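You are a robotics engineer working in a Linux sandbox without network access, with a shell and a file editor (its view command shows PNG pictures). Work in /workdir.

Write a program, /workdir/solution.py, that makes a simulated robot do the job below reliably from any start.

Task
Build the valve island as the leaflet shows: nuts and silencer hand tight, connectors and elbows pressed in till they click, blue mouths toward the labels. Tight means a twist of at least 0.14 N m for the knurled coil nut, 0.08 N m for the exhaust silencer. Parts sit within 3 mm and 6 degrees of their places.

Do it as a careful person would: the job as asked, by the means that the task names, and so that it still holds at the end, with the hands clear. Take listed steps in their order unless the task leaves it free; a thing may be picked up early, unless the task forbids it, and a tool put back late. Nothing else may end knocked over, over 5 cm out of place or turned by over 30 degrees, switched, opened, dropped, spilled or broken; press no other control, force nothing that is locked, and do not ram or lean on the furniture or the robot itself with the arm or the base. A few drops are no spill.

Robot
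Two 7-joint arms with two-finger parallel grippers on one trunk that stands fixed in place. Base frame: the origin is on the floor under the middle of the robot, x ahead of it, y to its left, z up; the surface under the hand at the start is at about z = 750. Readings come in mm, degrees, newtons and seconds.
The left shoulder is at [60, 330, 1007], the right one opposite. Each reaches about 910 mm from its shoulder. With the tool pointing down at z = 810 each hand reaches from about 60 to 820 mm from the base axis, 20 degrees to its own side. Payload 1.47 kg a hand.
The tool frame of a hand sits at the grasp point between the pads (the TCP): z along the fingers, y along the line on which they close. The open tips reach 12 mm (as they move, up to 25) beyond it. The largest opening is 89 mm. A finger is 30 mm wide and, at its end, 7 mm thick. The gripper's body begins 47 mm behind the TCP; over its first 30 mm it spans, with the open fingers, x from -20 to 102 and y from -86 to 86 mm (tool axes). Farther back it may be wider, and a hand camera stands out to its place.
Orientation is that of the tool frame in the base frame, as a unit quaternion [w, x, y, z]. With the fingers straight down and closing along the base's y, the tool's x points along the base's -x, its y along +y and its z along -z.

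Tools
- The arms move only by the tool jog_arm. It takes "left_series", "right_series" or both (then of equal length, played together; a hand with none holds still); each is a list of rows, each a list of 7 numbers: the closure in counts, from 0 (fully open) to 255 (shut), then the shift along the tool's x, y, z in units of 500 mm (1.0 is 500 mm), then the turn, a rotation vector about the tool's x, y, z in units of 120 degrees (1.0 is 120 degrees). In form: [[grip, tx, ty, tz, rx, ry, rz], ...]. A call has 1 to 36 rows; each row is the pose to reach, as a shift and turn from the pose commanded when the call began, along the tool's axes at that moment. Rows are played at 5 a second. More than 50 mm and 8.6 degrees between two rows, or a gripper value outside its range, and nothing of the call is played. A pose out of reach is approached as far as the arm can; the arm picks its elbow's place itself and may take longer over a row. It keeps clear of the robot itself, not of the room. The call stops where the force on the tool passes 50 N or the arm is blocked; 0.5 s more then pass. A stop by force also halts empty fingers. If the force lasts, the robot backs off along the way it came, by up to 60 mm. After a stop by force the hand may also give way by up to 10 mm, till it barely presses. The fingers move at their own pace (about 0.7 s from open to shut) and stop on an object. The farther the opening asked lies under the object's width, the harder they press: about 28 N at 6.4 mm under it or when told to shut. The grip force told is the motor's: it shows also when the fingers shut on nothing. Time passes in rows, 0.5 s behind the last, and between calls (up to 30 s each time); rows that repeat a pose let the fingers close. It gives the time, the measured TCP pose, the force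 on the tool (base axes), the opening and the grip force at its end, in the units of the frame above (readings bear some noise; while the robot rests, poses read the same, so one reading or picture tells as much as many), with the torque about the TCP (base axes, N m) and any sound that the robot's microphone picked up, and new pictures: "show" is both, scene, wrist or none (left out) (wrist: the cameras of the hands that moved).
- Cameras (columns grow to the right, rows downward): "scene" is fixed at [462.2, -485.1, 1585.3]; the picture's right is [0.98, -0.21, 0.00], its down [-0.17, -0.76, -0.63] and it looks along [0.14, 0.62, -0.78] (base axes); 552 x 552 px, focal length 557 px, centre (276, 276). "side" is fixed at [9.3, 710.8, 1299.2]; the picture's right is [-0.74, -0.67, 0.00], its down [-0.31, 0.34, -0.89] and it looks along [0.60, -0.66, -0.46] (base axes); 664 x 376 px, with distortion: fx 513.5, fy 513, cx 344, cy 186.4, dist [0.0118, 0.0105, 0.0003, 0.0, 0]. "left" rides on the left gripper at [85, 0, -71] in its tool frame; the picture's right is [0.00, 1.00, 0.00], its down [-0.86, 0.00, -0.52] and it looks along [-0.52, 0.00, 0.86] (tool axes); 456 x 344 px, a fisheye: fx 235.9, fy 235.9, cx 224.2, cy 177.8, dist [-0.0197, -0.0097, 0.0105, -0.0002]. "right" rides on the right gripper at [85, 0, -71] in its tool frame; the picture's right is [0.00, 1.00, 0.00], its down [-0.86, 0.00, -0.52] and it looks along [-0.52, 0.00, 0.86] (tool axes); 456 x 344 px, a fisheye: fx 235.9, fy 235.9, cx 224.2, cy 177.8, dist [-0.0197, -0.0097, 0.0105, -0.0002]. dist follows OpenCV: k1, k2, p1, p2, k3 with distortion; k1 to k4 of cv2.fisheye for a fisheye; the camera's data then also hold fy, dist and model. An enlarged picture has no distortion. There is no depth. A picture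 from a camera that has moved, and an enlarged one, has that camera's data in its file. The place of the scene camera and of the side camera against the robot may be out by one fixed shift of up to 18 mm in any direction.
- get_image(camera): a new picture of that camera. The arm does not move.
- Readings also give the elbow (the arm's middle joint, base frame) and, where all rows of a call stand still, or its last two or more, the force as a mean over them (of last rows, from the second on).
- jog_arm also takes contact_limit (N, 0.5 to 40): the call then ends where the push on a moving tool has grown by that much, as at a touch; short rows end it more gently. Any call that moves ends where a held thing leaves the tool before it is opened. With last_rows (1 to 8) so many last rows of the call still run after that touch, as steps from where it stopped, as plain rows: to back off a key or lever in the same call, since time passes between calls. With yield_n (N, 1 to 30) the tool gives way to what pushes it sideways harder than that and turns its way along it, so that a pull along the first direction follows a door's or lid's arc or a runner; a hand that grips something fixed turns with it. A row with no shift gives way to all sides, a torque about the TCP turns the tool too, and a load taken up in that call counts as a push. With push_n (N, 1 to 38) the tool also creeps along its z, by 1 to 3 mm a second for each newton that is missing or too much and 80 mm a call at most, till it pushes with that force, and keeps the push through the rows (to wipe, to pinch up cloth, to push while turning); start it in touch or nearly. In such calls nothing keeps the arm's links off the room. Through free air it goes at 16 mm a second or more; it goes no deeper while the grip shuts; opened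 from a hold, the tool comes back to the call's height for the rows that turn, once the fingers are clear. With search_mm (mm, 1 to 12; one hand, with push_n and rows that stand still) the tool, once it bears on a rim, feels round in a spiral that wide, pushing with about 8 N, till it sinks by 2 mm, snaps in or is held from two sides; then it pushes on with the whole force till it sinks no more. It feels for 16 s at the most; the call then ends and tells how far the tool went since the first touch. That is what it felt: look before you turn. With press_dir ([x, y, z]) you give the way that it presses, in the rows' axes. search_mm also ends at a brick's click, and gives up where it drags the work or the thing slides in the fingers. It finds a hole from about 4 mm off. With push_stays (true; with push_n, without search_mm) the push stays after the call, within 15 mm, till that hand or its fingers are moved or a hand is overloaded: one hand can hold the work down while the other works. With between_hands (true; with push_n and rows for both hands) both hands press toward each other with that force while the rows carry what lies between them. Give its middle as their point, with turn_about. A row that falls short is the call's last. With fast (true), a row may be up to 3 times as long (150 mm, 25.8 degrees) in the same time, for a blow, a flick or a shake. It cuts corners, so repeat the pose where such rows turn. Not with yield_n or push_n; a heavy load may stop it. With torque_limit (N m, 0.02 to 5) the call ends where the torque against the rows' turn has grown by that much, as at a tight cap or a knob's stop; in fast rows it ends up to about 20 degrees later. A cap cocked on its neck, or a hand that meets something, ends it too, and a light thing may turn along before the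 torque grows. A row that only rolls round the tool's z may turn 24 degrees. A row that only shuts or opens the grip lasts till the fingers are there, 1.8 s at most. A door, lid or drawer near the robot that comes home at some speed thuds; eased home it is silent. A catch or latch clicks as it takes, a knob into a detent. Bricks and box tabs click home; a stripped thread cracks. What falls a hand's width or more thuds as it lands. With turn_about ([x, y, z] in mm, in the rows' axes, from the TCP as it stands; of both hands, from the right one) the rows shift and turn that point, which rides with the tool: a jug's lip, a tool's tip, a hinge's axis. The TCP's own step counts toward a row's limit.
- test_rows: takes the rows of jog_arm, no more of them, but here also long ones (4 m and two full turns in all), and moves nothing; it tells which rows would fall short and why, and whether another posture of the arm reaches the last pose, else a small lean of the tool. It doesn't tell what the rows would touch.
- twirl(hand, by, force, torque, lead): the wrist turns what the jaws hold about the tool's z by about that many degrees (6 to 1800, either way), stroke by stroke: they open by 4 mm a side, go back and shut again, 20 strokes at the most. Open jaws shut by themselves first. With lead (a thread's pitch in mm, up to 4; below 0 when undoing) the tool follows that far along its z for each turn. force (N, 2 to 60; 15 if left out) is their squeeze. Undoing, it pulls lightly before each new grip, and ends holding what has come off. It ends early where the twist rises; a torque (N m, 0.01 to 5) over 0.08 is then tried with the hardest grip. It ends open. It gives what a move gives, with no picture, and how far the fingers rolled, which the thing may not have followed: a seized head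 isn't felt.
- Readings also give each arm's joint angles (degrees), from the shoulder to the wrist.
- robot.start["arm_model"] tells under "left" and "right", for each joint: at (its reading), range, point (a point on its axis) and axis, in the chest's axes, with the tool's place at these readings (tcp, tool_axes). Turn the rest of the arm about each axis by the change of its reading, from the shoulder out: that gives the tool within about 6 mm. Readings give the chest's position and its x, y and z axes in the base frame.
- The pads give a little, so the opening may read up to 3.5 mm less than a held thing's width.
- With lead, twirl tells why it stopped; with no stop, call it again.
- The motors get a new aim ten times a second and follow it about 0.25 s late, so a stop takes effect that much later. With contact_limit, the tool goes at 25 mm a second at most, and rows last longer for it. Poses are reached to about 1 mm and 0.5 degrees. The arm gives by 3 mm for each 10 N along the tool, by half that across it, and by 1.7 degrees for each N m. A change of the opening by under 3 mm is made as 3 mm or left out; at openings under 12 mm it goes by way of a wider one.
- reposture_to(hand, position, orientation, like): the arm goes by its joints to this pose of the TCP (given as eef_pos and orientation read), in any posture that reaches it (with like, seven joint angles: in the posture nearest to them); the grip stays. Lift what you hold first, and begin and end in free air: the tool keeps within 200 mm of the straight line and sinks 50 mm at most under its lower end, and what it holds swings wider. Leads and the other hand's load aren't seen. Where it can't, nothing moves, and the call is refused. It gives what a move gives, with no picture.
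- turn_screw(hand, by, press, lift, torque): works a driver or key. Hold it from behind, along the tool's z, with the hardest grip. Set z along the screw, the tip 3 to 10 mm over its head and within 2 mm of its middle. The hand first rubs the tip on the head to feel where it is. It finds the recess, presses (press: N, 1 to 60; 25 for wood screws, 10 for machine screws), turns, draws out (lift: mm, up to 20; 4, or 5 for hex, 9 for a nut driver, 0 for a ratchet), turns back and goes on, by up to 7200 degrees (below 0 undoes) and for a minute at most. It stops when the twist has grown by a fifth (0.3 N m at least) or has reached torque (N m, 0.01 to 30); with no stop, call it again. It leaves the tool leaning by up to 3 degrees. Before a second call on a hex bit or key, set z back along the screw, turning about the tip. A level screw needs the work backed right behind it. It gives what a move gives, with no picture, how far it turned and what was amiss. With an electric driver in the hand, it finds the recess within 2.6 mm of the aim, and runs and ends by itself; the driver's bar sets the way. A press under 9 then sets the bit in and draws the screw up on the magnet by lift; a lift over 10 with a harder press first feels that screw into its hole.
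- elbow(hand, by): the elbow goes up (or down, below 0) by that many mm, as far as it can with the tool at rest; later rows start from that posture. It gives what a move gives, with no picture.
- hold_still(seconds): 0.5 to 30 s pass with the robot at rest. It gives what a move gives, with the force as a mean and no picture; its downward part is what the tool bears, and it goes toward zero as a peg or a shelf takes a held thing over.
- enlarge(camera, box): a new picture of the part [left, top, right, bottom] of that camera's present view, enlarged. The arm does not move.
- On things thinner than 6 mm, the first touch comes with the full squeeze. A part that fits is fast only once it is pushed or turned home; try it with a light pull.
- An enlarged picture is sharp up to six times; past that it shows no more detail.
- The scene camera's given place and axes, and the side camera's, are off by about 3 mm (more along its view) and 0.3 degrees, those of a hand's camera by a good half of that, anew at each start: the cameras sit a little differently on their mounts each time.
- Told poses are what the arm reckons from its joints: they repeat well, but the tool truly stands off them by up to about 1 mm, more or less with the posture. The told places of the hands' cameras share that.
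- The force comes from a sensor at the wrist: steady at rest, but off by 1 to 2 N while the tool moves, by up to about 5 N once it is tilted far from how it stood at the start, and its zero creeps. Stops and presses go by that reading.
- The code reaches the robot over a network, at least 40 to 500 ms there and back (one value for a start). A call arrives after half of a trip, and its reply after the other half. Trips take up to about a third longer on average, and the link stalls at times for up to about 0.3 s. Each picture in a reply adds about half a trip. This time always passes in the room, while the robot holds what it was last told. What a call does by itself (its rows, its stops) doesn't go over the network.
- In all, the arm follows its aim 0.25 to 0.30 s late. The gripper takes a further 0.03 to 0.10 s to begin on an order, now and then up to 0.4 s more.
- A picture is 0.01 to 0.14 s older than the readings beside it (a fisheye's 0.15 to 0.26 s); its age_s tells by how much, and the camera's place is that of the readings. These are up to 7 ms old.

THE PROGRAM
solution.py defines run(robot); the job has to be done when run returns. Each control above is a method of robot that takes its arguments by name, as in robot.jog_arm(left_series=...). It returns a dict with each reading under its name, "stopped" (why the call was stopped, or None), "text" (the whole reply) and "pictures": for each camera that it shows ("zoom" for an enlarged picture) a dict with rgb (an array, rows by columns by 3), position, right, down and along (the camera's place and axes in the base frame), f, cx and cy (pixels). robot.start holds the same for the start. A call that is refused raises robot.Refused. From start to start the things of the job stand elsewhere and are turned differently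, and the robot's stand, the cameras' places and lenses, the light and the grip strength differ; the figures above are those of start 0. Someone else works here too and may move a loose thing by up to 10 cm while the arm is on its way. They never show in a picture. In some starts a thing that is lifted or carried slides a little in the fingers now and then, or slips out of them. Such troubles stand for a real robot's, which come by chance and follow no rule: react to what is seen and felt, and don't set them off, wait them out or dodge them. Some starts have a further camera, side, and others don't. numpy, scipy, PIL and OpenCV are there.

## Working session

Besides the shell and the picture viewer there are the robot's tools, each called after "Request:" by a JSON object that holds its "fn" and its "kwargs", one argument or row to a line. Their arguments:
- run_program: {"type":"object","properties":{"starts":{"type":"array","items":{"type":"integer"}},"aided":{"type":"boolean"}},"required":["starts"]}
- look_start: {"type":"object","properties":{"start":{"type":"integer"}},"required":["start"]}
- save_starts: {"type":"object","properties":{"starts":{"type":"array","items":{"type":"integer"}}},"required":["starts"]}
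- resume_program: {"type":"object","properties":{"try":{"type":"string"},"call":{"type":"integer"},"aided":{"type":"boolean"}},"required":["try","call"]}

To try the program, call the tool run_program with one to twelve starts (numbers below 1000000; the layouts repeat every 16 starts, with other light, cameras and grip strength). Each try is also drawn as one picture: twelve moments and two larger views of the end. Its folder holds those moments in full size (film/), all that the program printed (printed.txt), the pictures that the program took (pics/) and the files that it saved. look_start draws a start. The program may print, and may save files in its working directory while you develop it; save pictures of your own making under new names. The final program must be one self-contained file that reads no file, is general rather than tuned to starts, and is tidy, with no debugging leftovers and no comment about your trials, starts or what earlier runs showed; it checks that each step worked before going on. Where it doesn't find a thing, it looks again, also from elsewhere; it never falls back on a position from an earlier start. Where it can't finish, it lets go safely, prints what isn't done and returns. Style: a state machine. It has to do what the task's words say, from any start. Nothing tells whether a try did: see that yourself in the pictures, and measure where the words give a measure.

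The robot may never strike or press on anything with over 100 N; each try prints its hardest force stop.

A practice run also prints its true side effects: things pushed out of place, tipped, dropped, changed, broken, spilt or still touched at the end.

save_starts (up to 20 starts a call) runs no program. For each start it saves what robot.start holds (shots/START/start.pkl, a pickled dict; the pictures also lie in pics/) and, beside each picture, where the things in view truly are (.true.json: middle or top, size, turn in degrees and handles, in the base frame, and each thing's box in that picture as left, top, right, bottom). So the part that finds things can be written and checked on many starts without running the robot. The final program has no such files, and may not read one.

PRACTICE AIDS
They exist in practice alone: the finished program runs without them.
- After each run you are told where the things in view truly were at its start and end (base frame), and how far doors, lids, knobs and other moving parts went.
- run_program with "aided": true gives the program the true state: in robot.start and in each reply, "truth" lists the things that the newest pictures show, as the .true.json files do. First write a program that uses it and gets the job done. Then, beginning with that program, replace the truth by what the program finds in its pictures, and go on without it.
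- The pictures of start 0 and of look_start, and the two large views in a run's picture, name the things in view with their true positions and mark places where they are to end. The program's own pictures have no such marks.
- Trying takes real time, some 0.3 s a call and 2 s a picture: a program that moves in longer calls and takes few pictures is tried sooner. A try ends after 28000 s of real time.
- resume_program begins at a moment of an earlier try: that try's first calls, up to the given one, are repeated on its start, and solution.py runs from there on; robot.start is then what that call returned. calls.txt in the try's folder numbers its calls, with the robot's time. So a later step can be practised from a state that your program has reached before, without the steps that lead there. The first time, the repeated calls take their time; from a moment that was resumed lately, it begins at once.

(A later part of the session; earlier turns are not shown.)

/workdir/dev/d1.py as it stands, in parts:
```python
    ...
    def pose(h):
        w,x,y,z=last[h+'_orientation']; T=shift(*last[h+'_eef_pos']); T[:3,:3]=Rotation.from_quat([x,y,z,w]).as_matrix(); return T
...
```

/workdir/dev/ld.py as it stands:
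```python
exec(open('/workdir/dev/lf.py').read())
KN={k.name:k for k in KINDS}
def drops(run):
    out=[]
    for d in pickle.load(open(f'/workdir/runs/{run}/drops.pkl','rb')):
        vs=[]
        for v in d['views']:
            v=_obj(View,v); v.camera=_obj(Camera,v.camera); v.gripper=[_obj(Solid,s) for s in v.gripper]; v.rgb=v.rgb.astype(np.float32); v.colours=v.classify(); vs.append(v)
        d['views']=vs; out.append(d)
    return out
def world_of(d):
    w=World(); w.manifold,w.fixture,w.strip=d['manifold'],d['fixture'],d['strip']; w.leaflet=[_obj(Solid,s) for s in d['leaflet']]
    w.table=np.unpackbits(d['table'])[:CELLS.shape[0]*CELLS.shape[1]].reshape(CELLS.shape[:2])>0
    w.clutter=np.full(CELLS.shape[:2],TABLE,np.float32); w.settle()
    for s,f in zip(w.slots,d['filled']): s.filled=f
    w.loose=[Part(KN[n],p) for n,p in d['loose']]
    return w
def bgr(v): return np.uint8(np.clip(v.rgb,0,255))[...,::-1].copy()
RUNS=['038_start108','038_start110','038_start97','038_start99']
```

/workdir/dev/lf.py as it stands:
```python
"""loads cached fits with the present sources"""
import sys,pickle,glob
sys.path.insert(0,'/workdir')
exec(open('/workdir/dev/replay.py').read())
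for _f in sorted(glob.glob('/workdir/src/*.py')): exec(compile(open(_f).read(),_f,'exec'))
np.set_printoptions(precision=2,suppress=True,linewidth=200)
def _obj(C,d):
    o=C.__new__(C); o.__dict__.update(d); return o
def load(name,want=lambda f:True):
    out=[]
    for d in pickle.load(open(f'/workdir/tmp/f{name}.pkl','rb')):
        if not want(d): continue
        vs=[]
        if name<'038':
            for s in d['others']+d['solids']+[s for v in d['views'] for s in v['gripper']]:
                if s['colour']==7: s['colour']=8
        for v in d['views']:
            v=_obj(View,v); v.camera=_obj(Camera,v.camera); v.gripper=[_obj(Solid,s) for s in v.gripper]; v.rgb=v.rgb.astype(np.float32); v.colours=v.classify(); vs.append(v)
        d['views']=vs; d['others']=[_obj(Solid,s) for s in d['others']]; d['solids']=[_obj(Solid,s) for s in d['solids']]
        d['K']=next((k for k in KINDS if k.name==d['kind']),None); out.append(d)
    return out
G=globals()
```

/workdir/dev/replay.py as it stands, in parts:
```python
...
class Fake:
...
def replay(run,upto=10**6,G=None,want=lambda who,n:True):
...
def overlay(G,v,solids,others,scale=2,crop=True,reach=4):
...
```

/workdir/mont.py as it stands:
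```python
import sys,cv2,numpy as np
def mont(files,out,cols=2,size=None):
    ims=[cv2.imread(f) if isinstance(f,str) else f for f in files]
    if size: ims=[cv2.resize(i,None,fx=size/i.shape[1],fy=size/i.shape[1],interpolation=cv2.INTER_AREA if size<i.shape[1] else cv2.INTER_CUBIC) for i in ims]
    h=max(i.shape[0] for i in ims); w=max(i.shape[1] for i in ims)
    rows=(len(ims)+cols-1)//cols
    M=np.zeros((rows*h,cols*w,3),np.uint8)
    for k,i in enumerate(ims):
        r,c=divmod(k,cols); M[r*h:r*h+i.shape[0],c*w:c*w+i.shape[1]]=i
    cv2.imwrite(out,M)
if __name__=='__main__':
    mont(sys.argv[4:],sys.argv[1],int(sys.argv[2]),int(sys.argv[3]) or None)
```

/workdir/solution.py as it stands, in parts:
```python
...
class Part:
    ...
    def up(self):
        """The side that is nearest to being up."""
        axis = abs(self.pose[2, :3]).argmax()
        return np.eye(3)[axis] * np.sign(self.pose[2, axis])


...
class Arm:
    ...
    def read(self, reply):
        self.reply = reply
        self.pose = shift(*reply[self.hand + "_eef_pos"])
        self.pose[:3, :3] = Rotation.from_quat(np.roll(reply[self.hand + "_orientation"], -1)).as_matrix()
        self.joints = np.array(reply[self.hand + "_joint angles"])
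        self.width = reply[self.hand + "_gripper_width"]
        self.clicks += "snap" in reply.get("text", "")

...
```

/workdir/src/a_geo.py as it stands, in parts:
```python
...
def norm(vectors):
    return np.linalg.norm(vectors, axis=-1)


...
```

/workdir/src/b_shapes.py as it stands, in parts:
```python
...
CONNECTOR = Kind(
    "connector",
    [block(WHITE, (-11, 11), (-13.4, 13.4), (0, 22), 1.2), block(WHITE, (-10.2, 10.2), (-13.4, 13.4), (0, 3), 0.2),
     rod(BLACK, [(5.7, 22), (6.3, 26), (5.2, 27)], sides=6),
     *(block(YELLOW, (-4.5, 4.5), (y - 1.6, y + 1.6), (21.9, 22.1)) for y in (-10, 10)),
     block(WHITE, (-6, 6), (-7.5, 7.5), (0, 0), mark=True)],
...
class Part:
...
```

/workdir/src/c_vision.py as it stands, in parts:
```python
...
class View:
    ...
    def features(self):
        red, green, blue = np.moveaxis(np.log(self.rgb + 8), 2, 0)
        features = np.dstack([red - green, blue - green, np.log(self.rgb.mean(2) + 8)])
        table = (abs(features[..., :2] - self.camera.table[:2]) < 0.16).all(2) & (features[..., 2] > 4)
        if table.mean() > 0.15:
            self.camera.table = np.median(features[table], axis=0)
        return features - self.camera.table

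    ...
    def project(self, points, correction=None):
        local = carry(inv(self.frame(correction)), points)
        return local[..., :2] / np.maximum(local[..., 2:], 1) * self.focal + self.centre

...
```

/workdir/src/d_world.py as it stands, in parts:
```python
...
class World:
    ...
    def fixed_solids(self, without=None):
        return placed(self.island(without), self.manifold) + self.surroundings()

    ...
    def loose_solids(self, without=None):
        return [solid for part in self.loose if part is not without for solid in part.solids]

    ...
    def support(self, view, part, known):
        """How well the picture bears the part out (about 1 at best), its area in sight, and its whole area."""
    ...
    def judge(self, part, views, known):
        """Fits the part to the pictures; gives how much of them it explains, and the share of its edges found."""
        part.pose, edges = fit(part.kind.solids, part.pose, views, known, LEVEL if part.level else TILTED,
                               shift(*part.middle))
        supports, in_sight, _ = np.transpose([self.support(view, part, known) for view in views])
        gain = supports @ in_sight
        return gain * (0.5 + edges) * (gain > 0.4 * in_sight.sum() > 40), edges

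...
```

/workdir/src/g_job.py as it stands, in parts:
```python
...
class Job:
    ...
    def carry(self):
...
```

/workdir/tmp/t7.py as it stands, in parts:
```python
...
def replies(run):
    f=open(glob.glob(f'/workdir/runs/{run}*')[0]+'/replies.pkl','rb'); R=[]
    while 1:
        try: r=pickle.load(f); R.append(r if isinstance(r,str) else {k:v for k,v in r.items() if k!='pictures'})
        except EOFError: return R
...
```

```bash
cd /workdir && sed -n '/#790 /,$p' runs/042_start134/log.txt | grep -v '^choose' | cut -c1-230 | head -50; echo; sed -n '/#1160 /,/#1245 /p' runs/042_start128/log.txt | grep -v '^choose\|genexpr' | cut -c1-250 | head -60
```

```text
    #790 rep r t1436 r5 [ 304.1 -444.6 1017.5] F[1.0, 0.0, -1.2] M0.01 w35.2/0.2 J[-26, -42, 0, 144, 0, 78, 100]  
    #791 jog l t1437 r1 [ 305.4  443.8 1017.3] F[0.4, -0.1, -0.1] M0.02 w35.2/0.3 J[-25, -42, 0, 144, 0, 78, 23]  
    #792 rep l t1441 r4 [733.6  45.3 840.3] F[0.5, 0.2, -0.4] M-0.03 w35.2/0.2 J[13, 61, 4, 50, 28, 67, 88]  
reach t1443 cpu135 left connector [731.5  26.8 761. ] up[1. 0. 0.] -> table [ 520.  -106.5  761. ] pen96 
    #795 jog l t1446 r4 [733.4  44.2 839.2] F[0.4, 0.3, -0.2] M-0.02 w34.8/0.1 J[13, 61, 4, 50, 28, 67, 88]  
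    #796 rep l t1448 r3 [727.4  26.8 839.5] F[0.6, -0.1, -0.2] M0.07 w34.8/0.1 J[26, 52, 0, 66, -7, 50, 23]  
reach t1450 cpu135 right connector [731.9  27.  761. ] up[1. 0. 0.] -> table [420.   0. 750.] pen0 
    #799 rep l t1454 r5 [ 304.4  443.9 1018. ] F[0.3, 0.0, -0.2] M0.01 w34.8/0.1 J[-24, -42, 0, 144, 0, 78, 24]  
    #800 jog r t1455 r1 [ 304.8 -444.4 1017.6] F[0.9, 0.3, -1.2] M0.01 w35.2/0.0 J[-26, -42, 0, 144, 0, 78, 100]  
    #801 rep r t1458 r4 [730.3  14.1 839.5] F[0.6, 0.0, -0.9] M0.06 w35.2/0.2 J[19, 58, 3, 57, 30, 55, 101]  
reach t1460 cpu136 left connector [732.1  31.9 761. ] up[1. 0. 0.] -> table [420. 120. 750.] pen0 
    #804 rep r t1465 r5 [ 305.1 -444.5 1018.3] F[0.9, 0.0, -1.0] M0.0 w35.2/0.1 J[-26, -42, 0, 144, 0, 78, 101]  
    #805 jog l t1466 r1 [ 305.   443.8 1017.6] F[0.4, -0.2, 0.2] M0.0 w35.2/0.1 J[-24, -42, 0, 144, 0, 78, 24]  
    #806 rep l t1470 r5 [733.4  45.4 839.3] F[0.4, 0.0, -0.1] M-0.01 w34.8/0.1 J[12, 61, 5, 50, 28, 67, 88]  
reach t1471 cpu138 left connector [731.4  26.7 761. ] up[1. 0. 0.] -> table [ 520.  -106.5  761. ] pen96 
    #809 jog l t1475 r4 [733.3  44.3 839.5] F[0.5, 0.3, -0.3] M-0.03 w34.8/0.1 J[12, 61, 5, 50, 28, 67, 88]  
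    #810 rep l t1477 r3 [727.3  27.  839.5] F[0.3, 0.2, -0.2] M0.04 w34.8/0.0 J[25, 52, 1, 65, -7, 50, 23]  
reach t1479 cpu138 right connector [732.1  26.8 761. ] up[1. 0. 0.] -> table [420.   0. 750.] pen0 
    #813 rep l t1482 r6 [ 304.6  443.9 1017.2] F[0.2, 0.2, -0.1] M0.01 w34.8/0.0 J[-25, -42, 0, 144, 0, 78, 24]  
    #814 jog r t1484 r1 [ 305.  -444.6 1018.3] F[0.7, 0.3, -0.8] M0.0 w35.2/0.2 J[-26, -42, 0, 144, 0, 78, 101]  
    #815 rep r t1487 r6 [730.4  14.1 839.5] F[1.0, 0.1, -0.7] M0.08 w35.2/0.0 J[19, 58, 2, 56, 30, 55, 101]  
reach t1489 cpu139 left connector [732.1  32.3 761. ] up[1. 0. 0.] -> table [420. 120. 750.] pen0 
    #818 rep r t1494 r5 [ 304.9 -444.  1017.8] F[1.0, 0.1, -0.9] M0.0 w35.2/0.1 J[-26, -42, 0, 144, 0, 78, 101]  
    #819 jog l t1495 r1 [ 305.   444.1 1017.7] F[0.4, 0.2, 0.0] M0.01 w35.2/0.1 J[-24, -42, 0, 144, 0, 78, 24]  
    #820 rep l t1498 r4 [732.7  44.5 839.6] F[0.6, 0.3, 0.0] M-0.04 w34.8/0.0 J[13, 61, 3, 50, 29, 67, 88]  
reach t1499 cpu140 left connector [731.6  26.4 761. ] up[1. 0. 0.] -> table [ 520.  -106.5  761. ] pen96 
    #823 jog l t1502 r3 [733.8  45.  839.5] F[0.7, 0.5, -0.1] M-0.05 w34.8/0.1 J[13, 61, 3, 49, 29, 67, 88]  
    #824 rep l t1504 r2 [727.3  26.8 839.4] F[0.3, 0.2, -0.4] M0.03 w34.8/0.1 J[26, 52, 0, 65, -6, 50, 23]  
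reach t1506 cpu141 right connector [731.9  26.7 761. ] up[1. 0. 0.] -> table [420.   0. 750.] pen0 
    #827 rep l t1509 r4 [ 304.8  443.9 1018. ] F[0.3, 0.0, 0.2] M0.01 w34.8/0.0 J[-25, -42, 0, 144, 0, 78, 23]  
    #828 jog r t1510 r1 [ 305.2 -444.5 1017.6] F[0.9, 0.2, -0.8] M0.01 w35.2/0.1 J[-26, -42, 0, 144, 0, 78, 101]  
    #829 rep r t1514 r4 [730.3  13.6 839.4] F[0.8, 0.1, -0.6] M0.07 w35.2/0.0 J[19, 58, 3, 56, 30, 55, 102]  
reach t1516 cpu142 left connector [732.1  31.9 761. ] up[1. 0. 0.] -> table [420. 120. 750.] pen0 
    #832 rep r t1520 r6 [ 305.  -444.1 1017.9] F[1.0, 0.3, -0.9] M0.01 w35.2/0.1 J[-26, -42, 0, 144, 0, 78, 101]  
    #833 jog l t1522 r1 [ 304.8  443.8 1017.6] F[0.2, 0.0, 0.0] M0.01 w34.8/0.1 J[-25, -42, 0, 144, 0, 78, 23]  
    #834 rep l t1525 r5 [733.3  45.  839.7] F[0.3, 0.2, 0.1] M-0.03 w34.8/0.0 J[13, 61, 4, 49, 28, 68, 88]  
reach t1527 cpu143 left connector [731.4  26.3 761. ] up[1. 0. 0.] -> table [ 520.  -106.5  761. ] pen96 
    #837 jog l t1530 r3 [733.3  44.9 839.7] F[0.5, 0.1, -0.2] M-0.04 w34.8/0.1 J[13, 61, 4, 49, 28, 68, 88]  
    #838 rep l t1532 r3 [726.7  26.9 839.5] F[0.2, 0.0, -0.3] M0.03 w34.8/0.0 J[25, 52, 0, 65, -6, 50, 23]  
reach t1534 cpu144 right connector [732.   26.9 761. ] up[1. 0. 0.] -> table [420.   0. 750.] pen0 
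    #841 rep l t1538 r4 [ 304.8  444.1 1017.7] F[0.4, 0.2, 0.3] M0.02 w34.8/0.1 J[-25, -42, 0, 144, 0, 78, 23]  
    #842 jog r t1539 r2 [ 305.1 -444.1 1017.9] F[1.0, 0.4, -0.8] M0.0 w35.2/0.0 J[-26, -42, 0, 144, 0, 78, 101]  
    #843 rep r t1542 r5 [731.3  13.9 840.6] F[1.0, 0.4, -0.5] M0.09 w35.2/0.1 J[19, 58, 3, 56, 30, 56, 102]  
reach t1544 cpu144 left connector [732.2  32.2 761. ] up[1. 0. 0.] -> table [420. 120. 750.] pen0 
    #846 rep r t1549 r5 [ 304.9 -444.2 1017.5] F[1.1, 0.5, -0.7] M0.01 w35.2/0.0 J[-26, -42, 0, 144, 0, 78, 101]  
    #847 jog l t1550 r1 [ 304.8  444.  1017.6] F[0.2, 0.0, 0.2] M0.01 w34.8/0.0 J[-25, -42, 0, 144, 0, 78, 23]  
    #848 rep l t1554 r5 [734.   45.5 839.8] F[0.1, 0.1, -0.1] M0.01 w34.8/0.1 J[12, 61, 5, 49, 27, 67, 89]  
reach t1555 cpu145 left connector [731.6  26.6 761. ] up[1. 0. 0.] -> table [ 520.  -106.5  761. ] pen96 
    #851 jog l t1558 r3 [733.8  44.5 839.8] F[0.4, 0.1, -0.3] M-0.01 w34.8/0.0 J[12, 62, 5, 49, 27, 67, 89]  
    #852 rep l t1560 r3 [727.2  27.1 839.5] F[-0.2, -0.1, 0.1] M0.04 w34.8/0.2 J[25, 52, 2, 65, -8, 50, 24]  
```

```bash
cd /workdir && python3 - <<'EOF'
import pickle,cv2,numpy as np,sys
sys.path.insert(0,'/workdir')
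from mont import mont
f=open('runs/042_start136/replies.pkl','rb'); ims=[]
for n in range(420):
    r=pickle.load(f)
    if n>365 and isinstance(r,dict):
        if r['pictures']: ims.append((n,cv2.imdecode(r['pictures']['zoom']['rgb'],1)[...,::-1]))
        if n==410: print([ (t['centre'],t['tilt']) for t in r['truth'] if 'nut' in t['name']])
print([n for n,_ in ims])
mont([i for n,i in ims[12:15]],'tmp/m.png',3,600)
EOF
```

```text
[([512.0, -33.0, 818.0], 0), ([512.0, 12.0, 818.0], 0), ([512.0, -78.0, 818.0], 0), ([519.0, -32.0, 831.0], 0)]
[369, 371, 374, 376, 379, 381, 386, 388, 391, 393, 396, 398, 402, 405, 408, 413, 416, 419]
```

View /workdir/tmp/m.png

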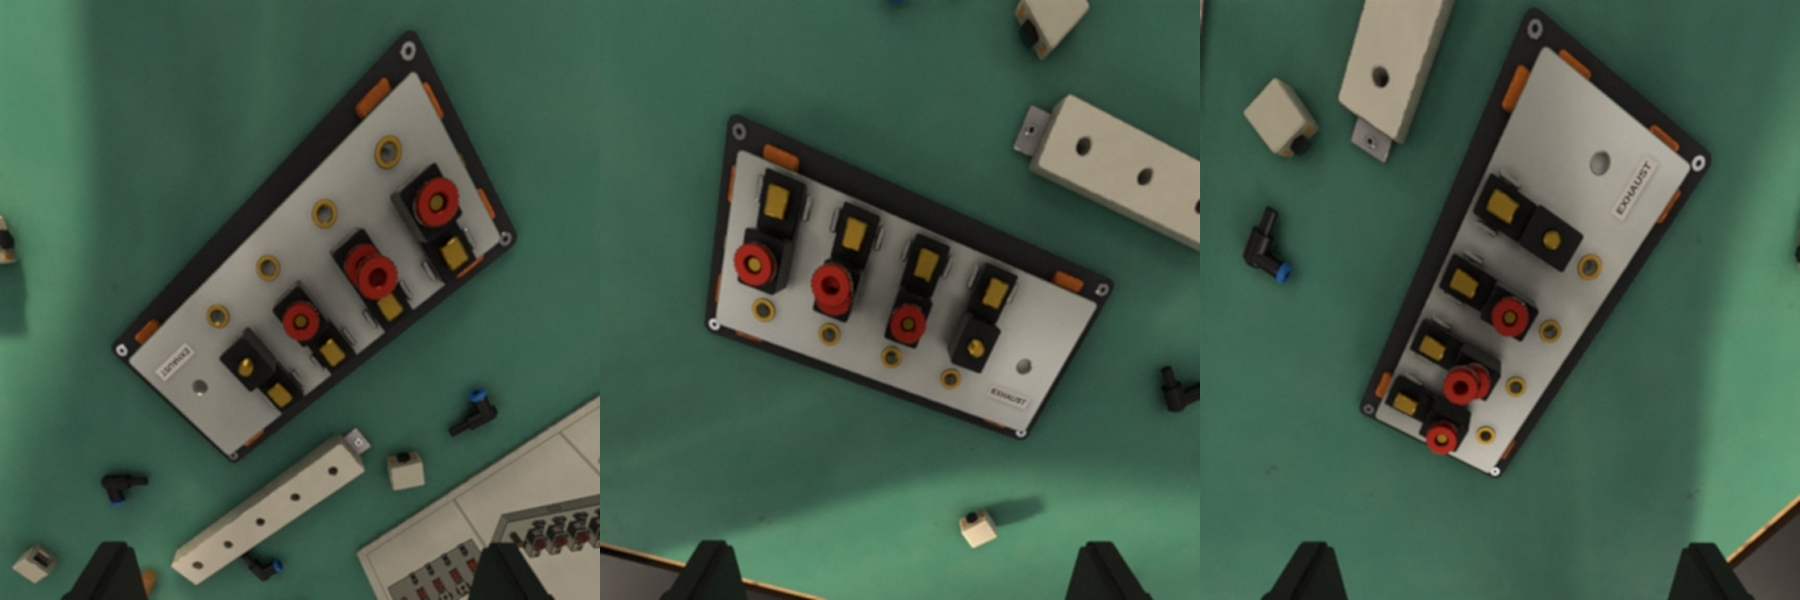

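```bash
cd /workdir && cat > tmp/t35.py <<'EOF'
"""replays a run with its own program and keeps the job's state at each reach / look_round in a span of calls"""
import sys,os
exec(open('/workdir/dev/replay.py').read())
cv2.setNumThreads(1)
run,a,b=sys.argv[1],int(sys.argv[2]),int(sys.argv[3])
d=glob.glob(f'/workdir/runs/{run}*')[0]; w=f'/workdir/tmp/rp_{run}'; os.makedirs(w,exist_ok=True); os.chdir(w)
G={}; exec(compile(open(d+'/solution.py').read(),'solution.py','exec'),G); OUT=[]
def sv(v): return dict(v.__dict__,camera=copy.deepcopy(v.camera.__dict__),gripper=[s.__dict__ for s in v.gripper],colours=None,rgb=np.uint8(np.clip(v.rgb+.5,0,255)))
def snap(what,views,point):
    J=G['JOB']; W=J.world
    if a<=G['SPY'].n<=b: OUT.append(dict(what=what,n=G['SPY'].n,views=[sv(v) for v in views],point=point,half=160,truth=G['SPY'].last_truth,manifold=W.manifold,fixture=W.fixture,strip=W.strip,table=np.packbits(W.table),
        leaflet=[s.__dict__ for s in W.leaflet],filled=[s.filled for s in W.slots],loose=[(p.kind.name,p.pose) for p in W.loose],hand=J.arm.hand,joints=[x.joints for x in J.arms],sought=J.transfer and (J.transfer.part.kind.name,J.transfer.part.pose)))
W=G['World']; up,ex=W.update,W.examine
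def update(s,v):
    if sys._getframe(1).f_code.co_name=='reach': snap('reach',[v],None)
    return up(s,v)
def examine(s,vs,c): snap('examine',vs,c); return ex(s,vs,c)
W.update,W.examine=update,examine
try: G['run'](Fake(d,b+1))
except Done: pass
pickle.dump(OUT,open(d+'/drops.pkl','wb')); print([(o['what'],o['n']) for o in OUT])
EOF
(python3 tmp/t35.py 042_start134 770 815 > tmp/o1.txt 2>&1 &  python3 tmp/t35.py 042_start136 365 460 > tmp/o2.txt 2>&1; wait); cat tmp/o1.txt tmp/o2.txt; awk '/#1159 /{f=1} f{print} /#1245 /{exit}' runs/042_start128/log.txt | grep -v '^choose\|genexpr' | cut -c1-250 | head -70
```

```text
carry: the part isn't held as it should be
carry: the part isn't held as it should be
[('reach', 783), ('reach', 789), ('reach', 794), ('reach', 798), ('reach', 803), ('reach', 808), ('reach', 812)]
carry: the part isn't held as it should be
[('examine', 408), ('examine', 419), ('examine', 460)]
    #1159 jog l t2054 r2 [573.8 166.3 851.9] F[0.7, 0.2, 0.0] M-0.02 w13.9/28.3 J[16, 16, 2, 119, -6, 36, -157]  
align t2054 cpu167  
    fit measure_hold #1161 support 0.95 moved [-1.7  0.  -0.1] [0.  0.  0.1]
    fit measure_seat #1161 support 0.80 moved [0.2 0.4 0. ] [ 0.  0. -0.]
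    TRUTH [572.0, 166.0, 827.0] yaw -90.0 tilt 3 z [806.0, 847.0] vs [574.8 166.3 825.6] goal [580.5 166.7 769. ] -90.0
lower t2055 cpu168  
    #1162 jog l t2057 r4 [571.7 167.3 836.9] F[0.7, 0.4, 0.3] M-0.03 w13.9/28.4 J[16, 17, 2, 120, -6, 34, -157]  
    #1163 jog l t2060 r10 [572.1 166.7 829.9] F[0.6, 0.1, 0.3] M-0.02 w13.9/28.4 J[16, 18, 2, 120, -6, 33, -156] {'contact_limit': 10.0} stopped in row 11 (left hand): CONTACT now lies on the row's line, as 
    height 14.3 off [0.2 0. ]
feel t2060 cpu168  
    #1164 jog l t2078 r82 [564.5 165.3 827. ] F[0.8, 0.4, 1.0] M-0.03 w13.9/28.2 J[16, 18, 3, 122, -7, 33, -155] {'search_mm': 3} 
    height 11.4 off [-7.4 -1.4]
feel t2078 cpu168  
    #1165 jog l t2095 r86 [566.7 173.5 826.6] F[-1.8, 2.0, 5.2] M-0.02 w13.9/27.6 J[14, 18, 4, 122, -8, 33, -156] {'search_mm': 3} 
    height 11.0 off [-5.2  6.8]
back_off t2095 cpu168  
    #1166 jog l t2097 r6 [566.9 171.6 850.8] F[0.8, 0.4, 0.0] M-0.04 w13.9/27.7 J[13, 15, 5, 121, -7, 36, -156] {'contact_limit': 10.0} 
align t2097 cpu168  
    fit measure_hold #1168 support 0.52 moved [-3.3 -0.1  0.7] [-0.  -0.  -0.1]
    fit measure_seat #1168 support 0.79 moved [ 0.1 -0.4 -0.4] [ 0.  0. -0.]
    TRUTH [564.0, 172.0, 828.0] yaw -90.0 tilt 9 z [806.0, 849.0] vs [564.3 171.6 827.1] goal [580.6 166.3 768.6] -90.0
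lower t2098 cpu169  
    #1169 jog l t2101 r5 [572.2 164.8 832.1] F[0.6, 0.3, 0.2] M-0.03 w13.9/28.1 J[16, 16, 2, 127, -16, 22, -148]  
    #1170 jog l t2102 r2 [571.8 165.8 833.5] F[0.3, 0.1, -0.2] M-0.02 w13.9/27.8 J[16, 15, 2, 127, -16, 22, -148]  
    #1171 jog l t2105 r8 [572.3 166.4 826.8] F[0.9, 0.3, 0.1] M-0.04 w13.9/27.9 J[16, 16, 2, 127, -16, 21, -147] {'contact_limit': 10.0} stopped in row 11 (left hand): CONTACT now lies on the row's line, as 
    height 14.5 off [0.3 0. ]
feel t2105 cpu169  
    #1172 jog l t2110 r21 [571.8 166.3 813.5] F[0.2, 0.1, 1.0] M-0.02 w13.9/27.8 J[17, 18, 1, 128, -18, 18, -146] {'search_mm': 3} stopped in row 2 (left hand): it sank and bears again, or is held from
    height 1.2 off [-0.2 -0.1]
press t2110 cpu169  
    #1173 jog l t2114 r19 [572.  166.3 812.6] F[0.5, 0.5, 1.2] M-0.03 w13.9/27.5 J[16, 18, 1, 128, -18, 18, -145] {'contact_limit': 28.0} stopped in row 18 (left hand): CONTACT now lies on the row's line, as  heard: snap
    #1174 jog l t2115 r4 [572.  166.3 812.6] F[1.0, 0.4, 0.8] M-0.03 w13.9/27.4 J[16, 18, 1, 128, -18, 18, -145]  
    height 0.3 off [ 0.  -0.1]
release t2115 cpu169  
    #1175 jog l t2116 r3 [572.  166.5 811.6] F[0.6, 0.0, 0.6] M-0.02 w22.0/0.0 J[16, 18, 1, 128, -19, 18, -145]  
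    #1176 jog l t2118 r3 [572.1 166.4 861.9] F[0.3, 0.3, 0.3] M-0.04 w22.0/0.0 J[15, 12, 4, 127, -15, 25, -149]  
inspect t2118 cpu169  
    fit measure_seat #1178 support 0.78 moved [ 0.1 -0.1 -0.4] [0. 0. 0.]
    fit sits_well #1178 support 0.92 moved [ 0.   0.  -0.3] [-0.1  0.1  0.4]
    TRUTH [573.0, 166.0, 789.0] yaw -90.0 tilt 0 z [769.0, 809.0] vs [573.  166.3 788.6]
reach t2120 cpu170 right elbow [ 521.7 -214.9  757.1] up[1. 0. 0.] -> hole [730.2 -68.4 765. ] pen0 
    #1179 rep l t2122 r4 [ 304.1  444.7 1017.4] F[0.6, 0.4, 0.2] M-0.02 w22.0/0.0 J[-22, -42, -2, 144, -1, 78, -148]  
    #1180 jog r t2124 r2 [ 304.1 -444.2 1017.2] F[-0.1, -0.6, 0.7] M0.0 w36.5/0.0 J[-25, -42, 0, 144, 0, 78, -1]  
    #1181 rep r t2126 r4 [ 520.2 -201.3  839.6] F[0.2, -0.5, 0.5] M-0.03 w36.5/0.0 J[27, 20, 0, 115, -32, 61, -49]  
grasp t2128 cpu171 right elbow [ 521.3 -213.6  757.1] up[1. 0. 0.] -> hole [730.2 -68.4 765. ] pen0 TRUTH [522.0, -215.0, 757.0] yaw 4.0 tilt 90 z [750.0, 764.0] vs [ 521.3 -213.6  757.1]
    #1184 jog r t2131 r3 [ 520.  -200.2  825.1] F[0.3, -0.4, 0.3] M-0.03 w36.5/0.1 J[27, 22, 0, 115, -32, 60, -47]  
    #1185 jog r t2134 r3 [ 520.3 -200.3  779.4] F[0.2, -0.3, 0.5] M-0.03 w36.5/0.1 J[27, 27, -1, 116, -34, 55, -44] {'contact_limit': 5.0} 
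    #1186 jog r t2135 r2 [ 520.2 -200.2  779.4] F[0.2, -0.2, 0.5] M-0.04 w29.3/28.0 J[27, 27, -1, 116, -34, 55, -44]  
    #1187 jog r t2136 r4 [ 520.2 -200.1  797.4] F[0.2, -0.4, 0.2] M-0.03 w29.3/28.1 J[27, 25, 0, 116, -33, 57, -45] {'contact_limit': 12} 
carry t2136 cpu171  
    #1188 jog r t2138 r3 [ 520.5 -200.4  844.6] F[0.1, -0.3, 0.1] M-0.02 w29.3/27.5 J[27, 20, 0, 114, -31, 62, -48]  
    #1189 rep r t2141 r6 [722.7 -90.6 863.8] F[-0.6, -1.1, 1.5] M-0.08 w29.3/27.6 J[0, 54, 6, 70, 62, 68, -117]  
    #1190 jog r t2142 r2 [722.5 -90.5 825.2] F[-0.6, -1.2, 1.7] M-0.07 w29.3/28.3 J[0, 58, 7, 69, 62, 67, -119]  
align t2142 cpu171  
    fit measure_hold #1192 support 0.73 moved [-1.2 -0.2 -0.1] [ 0.   0.  -0.5]
    fit align #1192 support 0.99 moved [-0.7 -1.4 -0.2] [0.  0.  0.2]
    TRUTH [723.0, -68.0, 811.0] yaw -89.0 tilt 0 z [791.0, 831.0] vs [722.5 -68.5 811. ] goal [729.5 -69.7 764.8] -89.9
lower t2144 cpu171  
    #1193 jog r t2146 r3 [722.  -92.  811.1] F[-0.6, -1.1, 1.1] M-0.08 w29.3/27.5 J[0, 60, 7, 67, 61, 67, -120]  
    #1194 jog r t2148 r5 [722.5 -91.3 799.3] F[-0.5, -0.5, 1.1] M-0.07 w29.3/28.1 J[0, 61, 7, 67, 61, 66, -120] {'contact_limit': 10.0} 
    height -0.1 off [0.3 0.7]
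release t2148 cpu171  
    #1195 jog r t2150 r2 [722.5 -91.2 799.4] F[-0.7, -1.1, 1.4] M-0.08 w36.8/0.1 J[0, 61, 7, 67, 61, 66, -120]  
    #1196 jog r t2152 r3 [722.4 -92.  849.7] F[-0.7, -1.0, 1.3] M-0.09 w36.8/0.1 J[0, 56, 7, 69, 60, 68, -117]  
reach t2152 cpu171 right elbow [721.9 -69.7 776. ] up[0. 0. 1.] -> seat [580.6 121.2 769. ] pen135 
    #1197 jog r t2153 r2 [722.4 -92.  849.7] F[-0.6, -1.0, 1.3] M-0.08 w21.5/0.0 J[0, 56, 7, 69, 60, 68, -117]  
    #1198 jog r t2154 r2 [722.4 -91.8 875.2] F[-0.6, -1.1, 1.3] M-0.06 w21.5/0.1 J[0, 53, 7, 69, 60, 69, -115]  
    #1199 rep r t2157 r4 [722.3 -69.6 877.1] F[-0.3, -0.4, 0.6] M0.01 w21.5/0.0 J[24, 48, -2, 64, -2, 60, -157]  
    #1200 jog r t2158 r2 [722.1 -69.8 861.8] F[-0.1, -0.5, 0.7] M0.02 w21.5/0.1 J[24, 49, -2, 65, -2, 58, -157]  
grasp t2159 cpu172 right elbow [720.  -69.5 776. ] up[0. 0. 1.] -> seat [580.6 121.2 769. ] pen135 TRUTH [722.0, -69.0, 776.0] yaw -87.0 tilt 0 z [756.0, 796.0] vs [720.  -69.5 776. ]
```

```bash
cd /workdir && cat > tmp/t36.py <<'EOF'
exec(open('/workdir/dev/ld.py').read())
ims=[]
for d in drops('042_start134')[:6]:
    w=world_of(d); v=d['views'][0]; w.update(v)
    p=min(w.loose,key=lambda p:norm(p.middle-[732,27,761])); oth=w.fixed_solids()+w.loose_solids(p)
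    print(d['n'],d['hand'],p.middle,p.up,p.pose[:3,2],w.judge(Part(p.kind,p.pose),[v],oth),[ (t['centre'],t['yaw']) for t in d['truth'] if 'conn' in t['name'] and t['centre'][1]==27])
    ims.append(overlay(G,v,p.solids,oth,2,crop=False))
mont(ims,'/workdir/tmp/m.png',3,560)
EOF
python3 tmp/t36.py
```

```text
783 left [731.77  26.75 761.  ] [1. 0. 0.] [-0.11 -0.99  0.  ] (np.float64(1353.414846335364), 0.9500243067741394) [([732.0, 27.0, 761.0], -96.0)]
789 right [732.02  32.05 761.  ] [1. 0. 0.] [0.1 1.  0. ] (np.float64(1505.3995606296826), 0.6614555716514587) [([732.0, 27.0, 761.0], -96.0)]
794 left [731.5   26.81 761.  ] [1. 0. 0.] [-0.11 -0.99  0.  ] (np.float64(1888.996024011142), 0.8418505787849426) [([732.0, 27.0, 761.0], -96.0)]
798 left [731.9   27.02 761.  ] [1. 0. 0.] [-0.11 -0.99  0.  ] (np.float64(1359.634068659911), 0.9447658658027649) [([732.0, 27.0, 761.0], -96.0)]
803 right [732.07  31.87 761.  ] [1. 0. 0.] [0.1  0.99 0.  ] (np.float64(1479.7099371025943), 0.647343635559082) [([732.0, 27.0, 761.0], -96.0)]
808 left [731.42  26.74 761.  ] [1. 0. 0.] [-0.11 -0.99  0.  ] (np.float64(1901.0053733990637), 0.8538525104522705) [([732.0, 27.0, 761.0], -96.0)]
```

View /workdir/tmp/m.png

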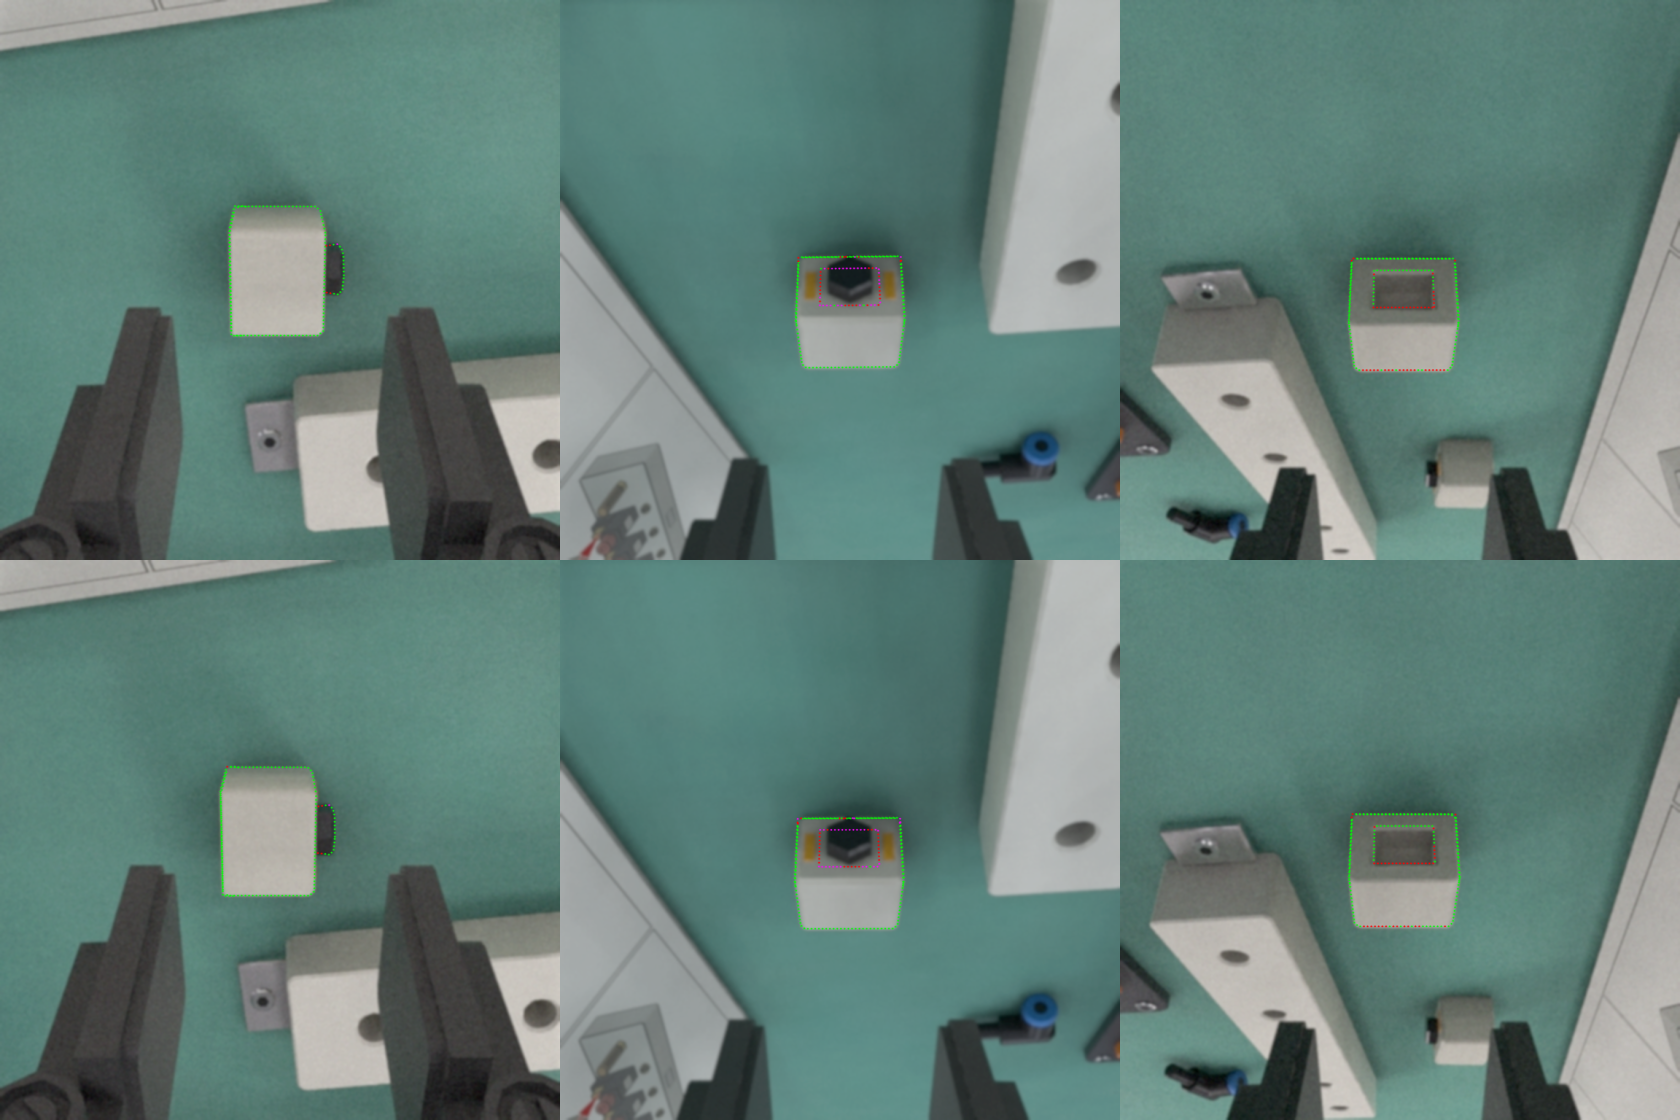

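```bash
cd /workdir && cat > tmp/t37.py <<'EOF'
exec(open('/workdir/dev/ld.py').read())
D=drops('042_start134'); d=D[1]
w=world_of(d); v=d['views'][0]; print([ (n,carry(p,KN[n].middle).round()) for n,p in d['loose']], d['sought'][0])
good=Part(CONNECTOR,d['sought'][1]); oth=w.fixed_solids()+w.loose_solids()
print('prior',good.middle,good.pose[:3,2],w.support(v,good,oth),w.judge(good,[v],oth),good.middle)
w.update(v); p=min(w.loose,key=lambda p:norm(p.middle-[732,27,761])); print('found',p.middle,w.support(v,p,oth),w.judge(p,[v],oth), v.camera.table)
pal=np.array([[0,160,0],[0,0,0],[255,255,255],[0,0,255],[255,0,0],[0,255,255],[20,80,160]],float)
c=v.project(good.middle); f=v.features()
for name,pt in (('cap',[0,0,27]),('face',[6,-11,22]),('side',[11,0,11])):
    q=v.project(carry(good.pose,pt)).round().astype(int); print(name,v.rgb[q[1],q[0]],f[q[1],q[0]],v.colours[q[1],q[0]])
cut=lambda im:cv2.resize(cv2.getRectSubPix(im,(120,120),tuple(map(float,c))),(500,500))
cv2.imwrite('/workdir/tmp/m.png',np.hstack([cut(bgr(v)),cut(np.uint8(v.colours[...,:7]@pal)),cv2.resize(overlay(G,v,good.solids,oth,4),(500,500))]))
EOF
python3 tmp/t37.py
```

```text
[('elbow', array([ 494., -177.,  757.])), ('elbow', array([ 436., -249.,  757.])), ('connector', array([745., -81., 761.])), ('elbow', array([ 606., -145.,  757.])), ('elbow', array([673., 146., 757.]))] connector
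prior [731.77  26.75 761.  ] [-0.11 -0.99  0.  ] (np.float64(1.0459974674757389), np.float64(1324.1982644628101), np.float64(1324.1982644628101)) (np.float64(1887.0258214098078), 0.8462439179420471) [731.54  27.13 761.  ]
found [732.02  32.05 761.  ] (np.float64(0.9319445585460482), np.float64(1390.2195454545456), np.float64(1390.2195454545456)) (np.float64(1505.3995606296826), 0.6614555716514587) [-0.53 -0.06  4.47]
cap [ 6. 11. 12.] [ 0.22  0.11 -1.59] [0.01 0.98 0.   0.   0.   0.   0.   0.  ]
face [92. 99. 93.] [0.46 0.   0.17] [0.   0.   0.98 0.01 0.   0.01 0.01 0.03]
side [138. 142. 139.] [0.5  0.04 0.53] [0.   0.   0.99 0.   0.   0.   0.   0.03]
```

View /workdir/tmp/m.png

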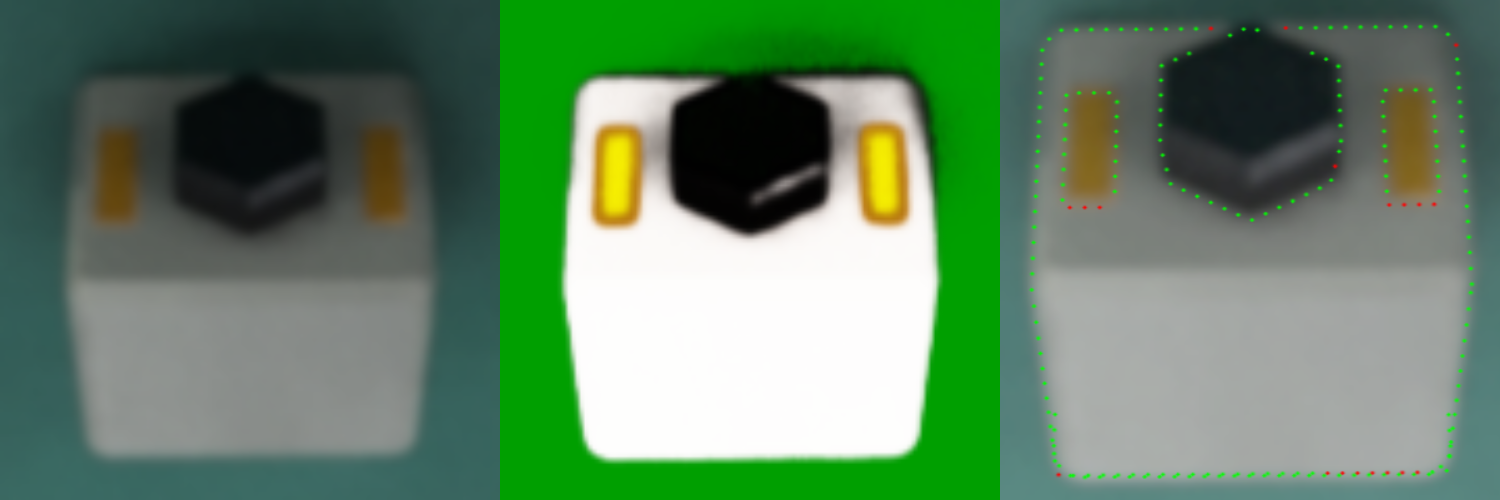

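```bash
cd /workdir && cat > tmp/t38.py <<'EOF'
exec(open('/workdir/dev/ld.py').read())
D=drops('042_start134'); d=D[1]
w=world_of(d); v=d['views'][0]
bm=best_match
def best_match(solids,poses,eye,gain,points,half):
    out=bm(solids,poses,eye,gain,points,half)
    if solids is CONNECTOR.solids:
        print('centre',points[len(points)//2,len(points)//2],'best',carry(out[0],CONNECTOR.middle),out[0][:3,2],out[0][2,:3],round(out[1]),round(out[2]))
        if abs(poses[0][2,0])>.9: print('   ',[(round(np.degrees(np.arctan2(p[1,2],p[0,2]))),round(bm(solids,[p],eye,gain,points,half)[1])) for p in poses])
    return out
w.update(v)
EOF
python3 tmp/t38.py
```

```text
centre [731.86  30.37 760.  ] best [731.86  33.22 761.  ] [0. 1. 0.] [1. 0. 0.] 1281 1428
    [(0, 1050), (15, 1162), (30, 1123), (45, 1081), (60, 1140), (75, 1281), (90, 1281), (105, 1154), (120, 1089), (135, 1105), (150, 1177), (165, 1096), (180, 1078), (-165, 1103), (-150, 1029), (-135, 1008), (-120, 1092), (-105, 1264), (-90, 1269), (-75, 1098), (-60, 1012), (-45, 1015), (-30, 1072), (-15, 1107)]
centre [731.86  30.37 760.  ] best [731.86  33.22 763.5 ] [0. 0. 1.] [0. 0. 1.] 994 1307
centre [731.86  30.37 760.  ] best [730.44  33.22 763.4 ] [-0.5   0.87  0.  ] [0. 1. 0.] 1228 1430
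centre [731.86  30.37 760.  ] best [730.44  31.79 763.5 ] [ 0.  0. -1.] [ 0.  0. -1.] 1191 1246
```

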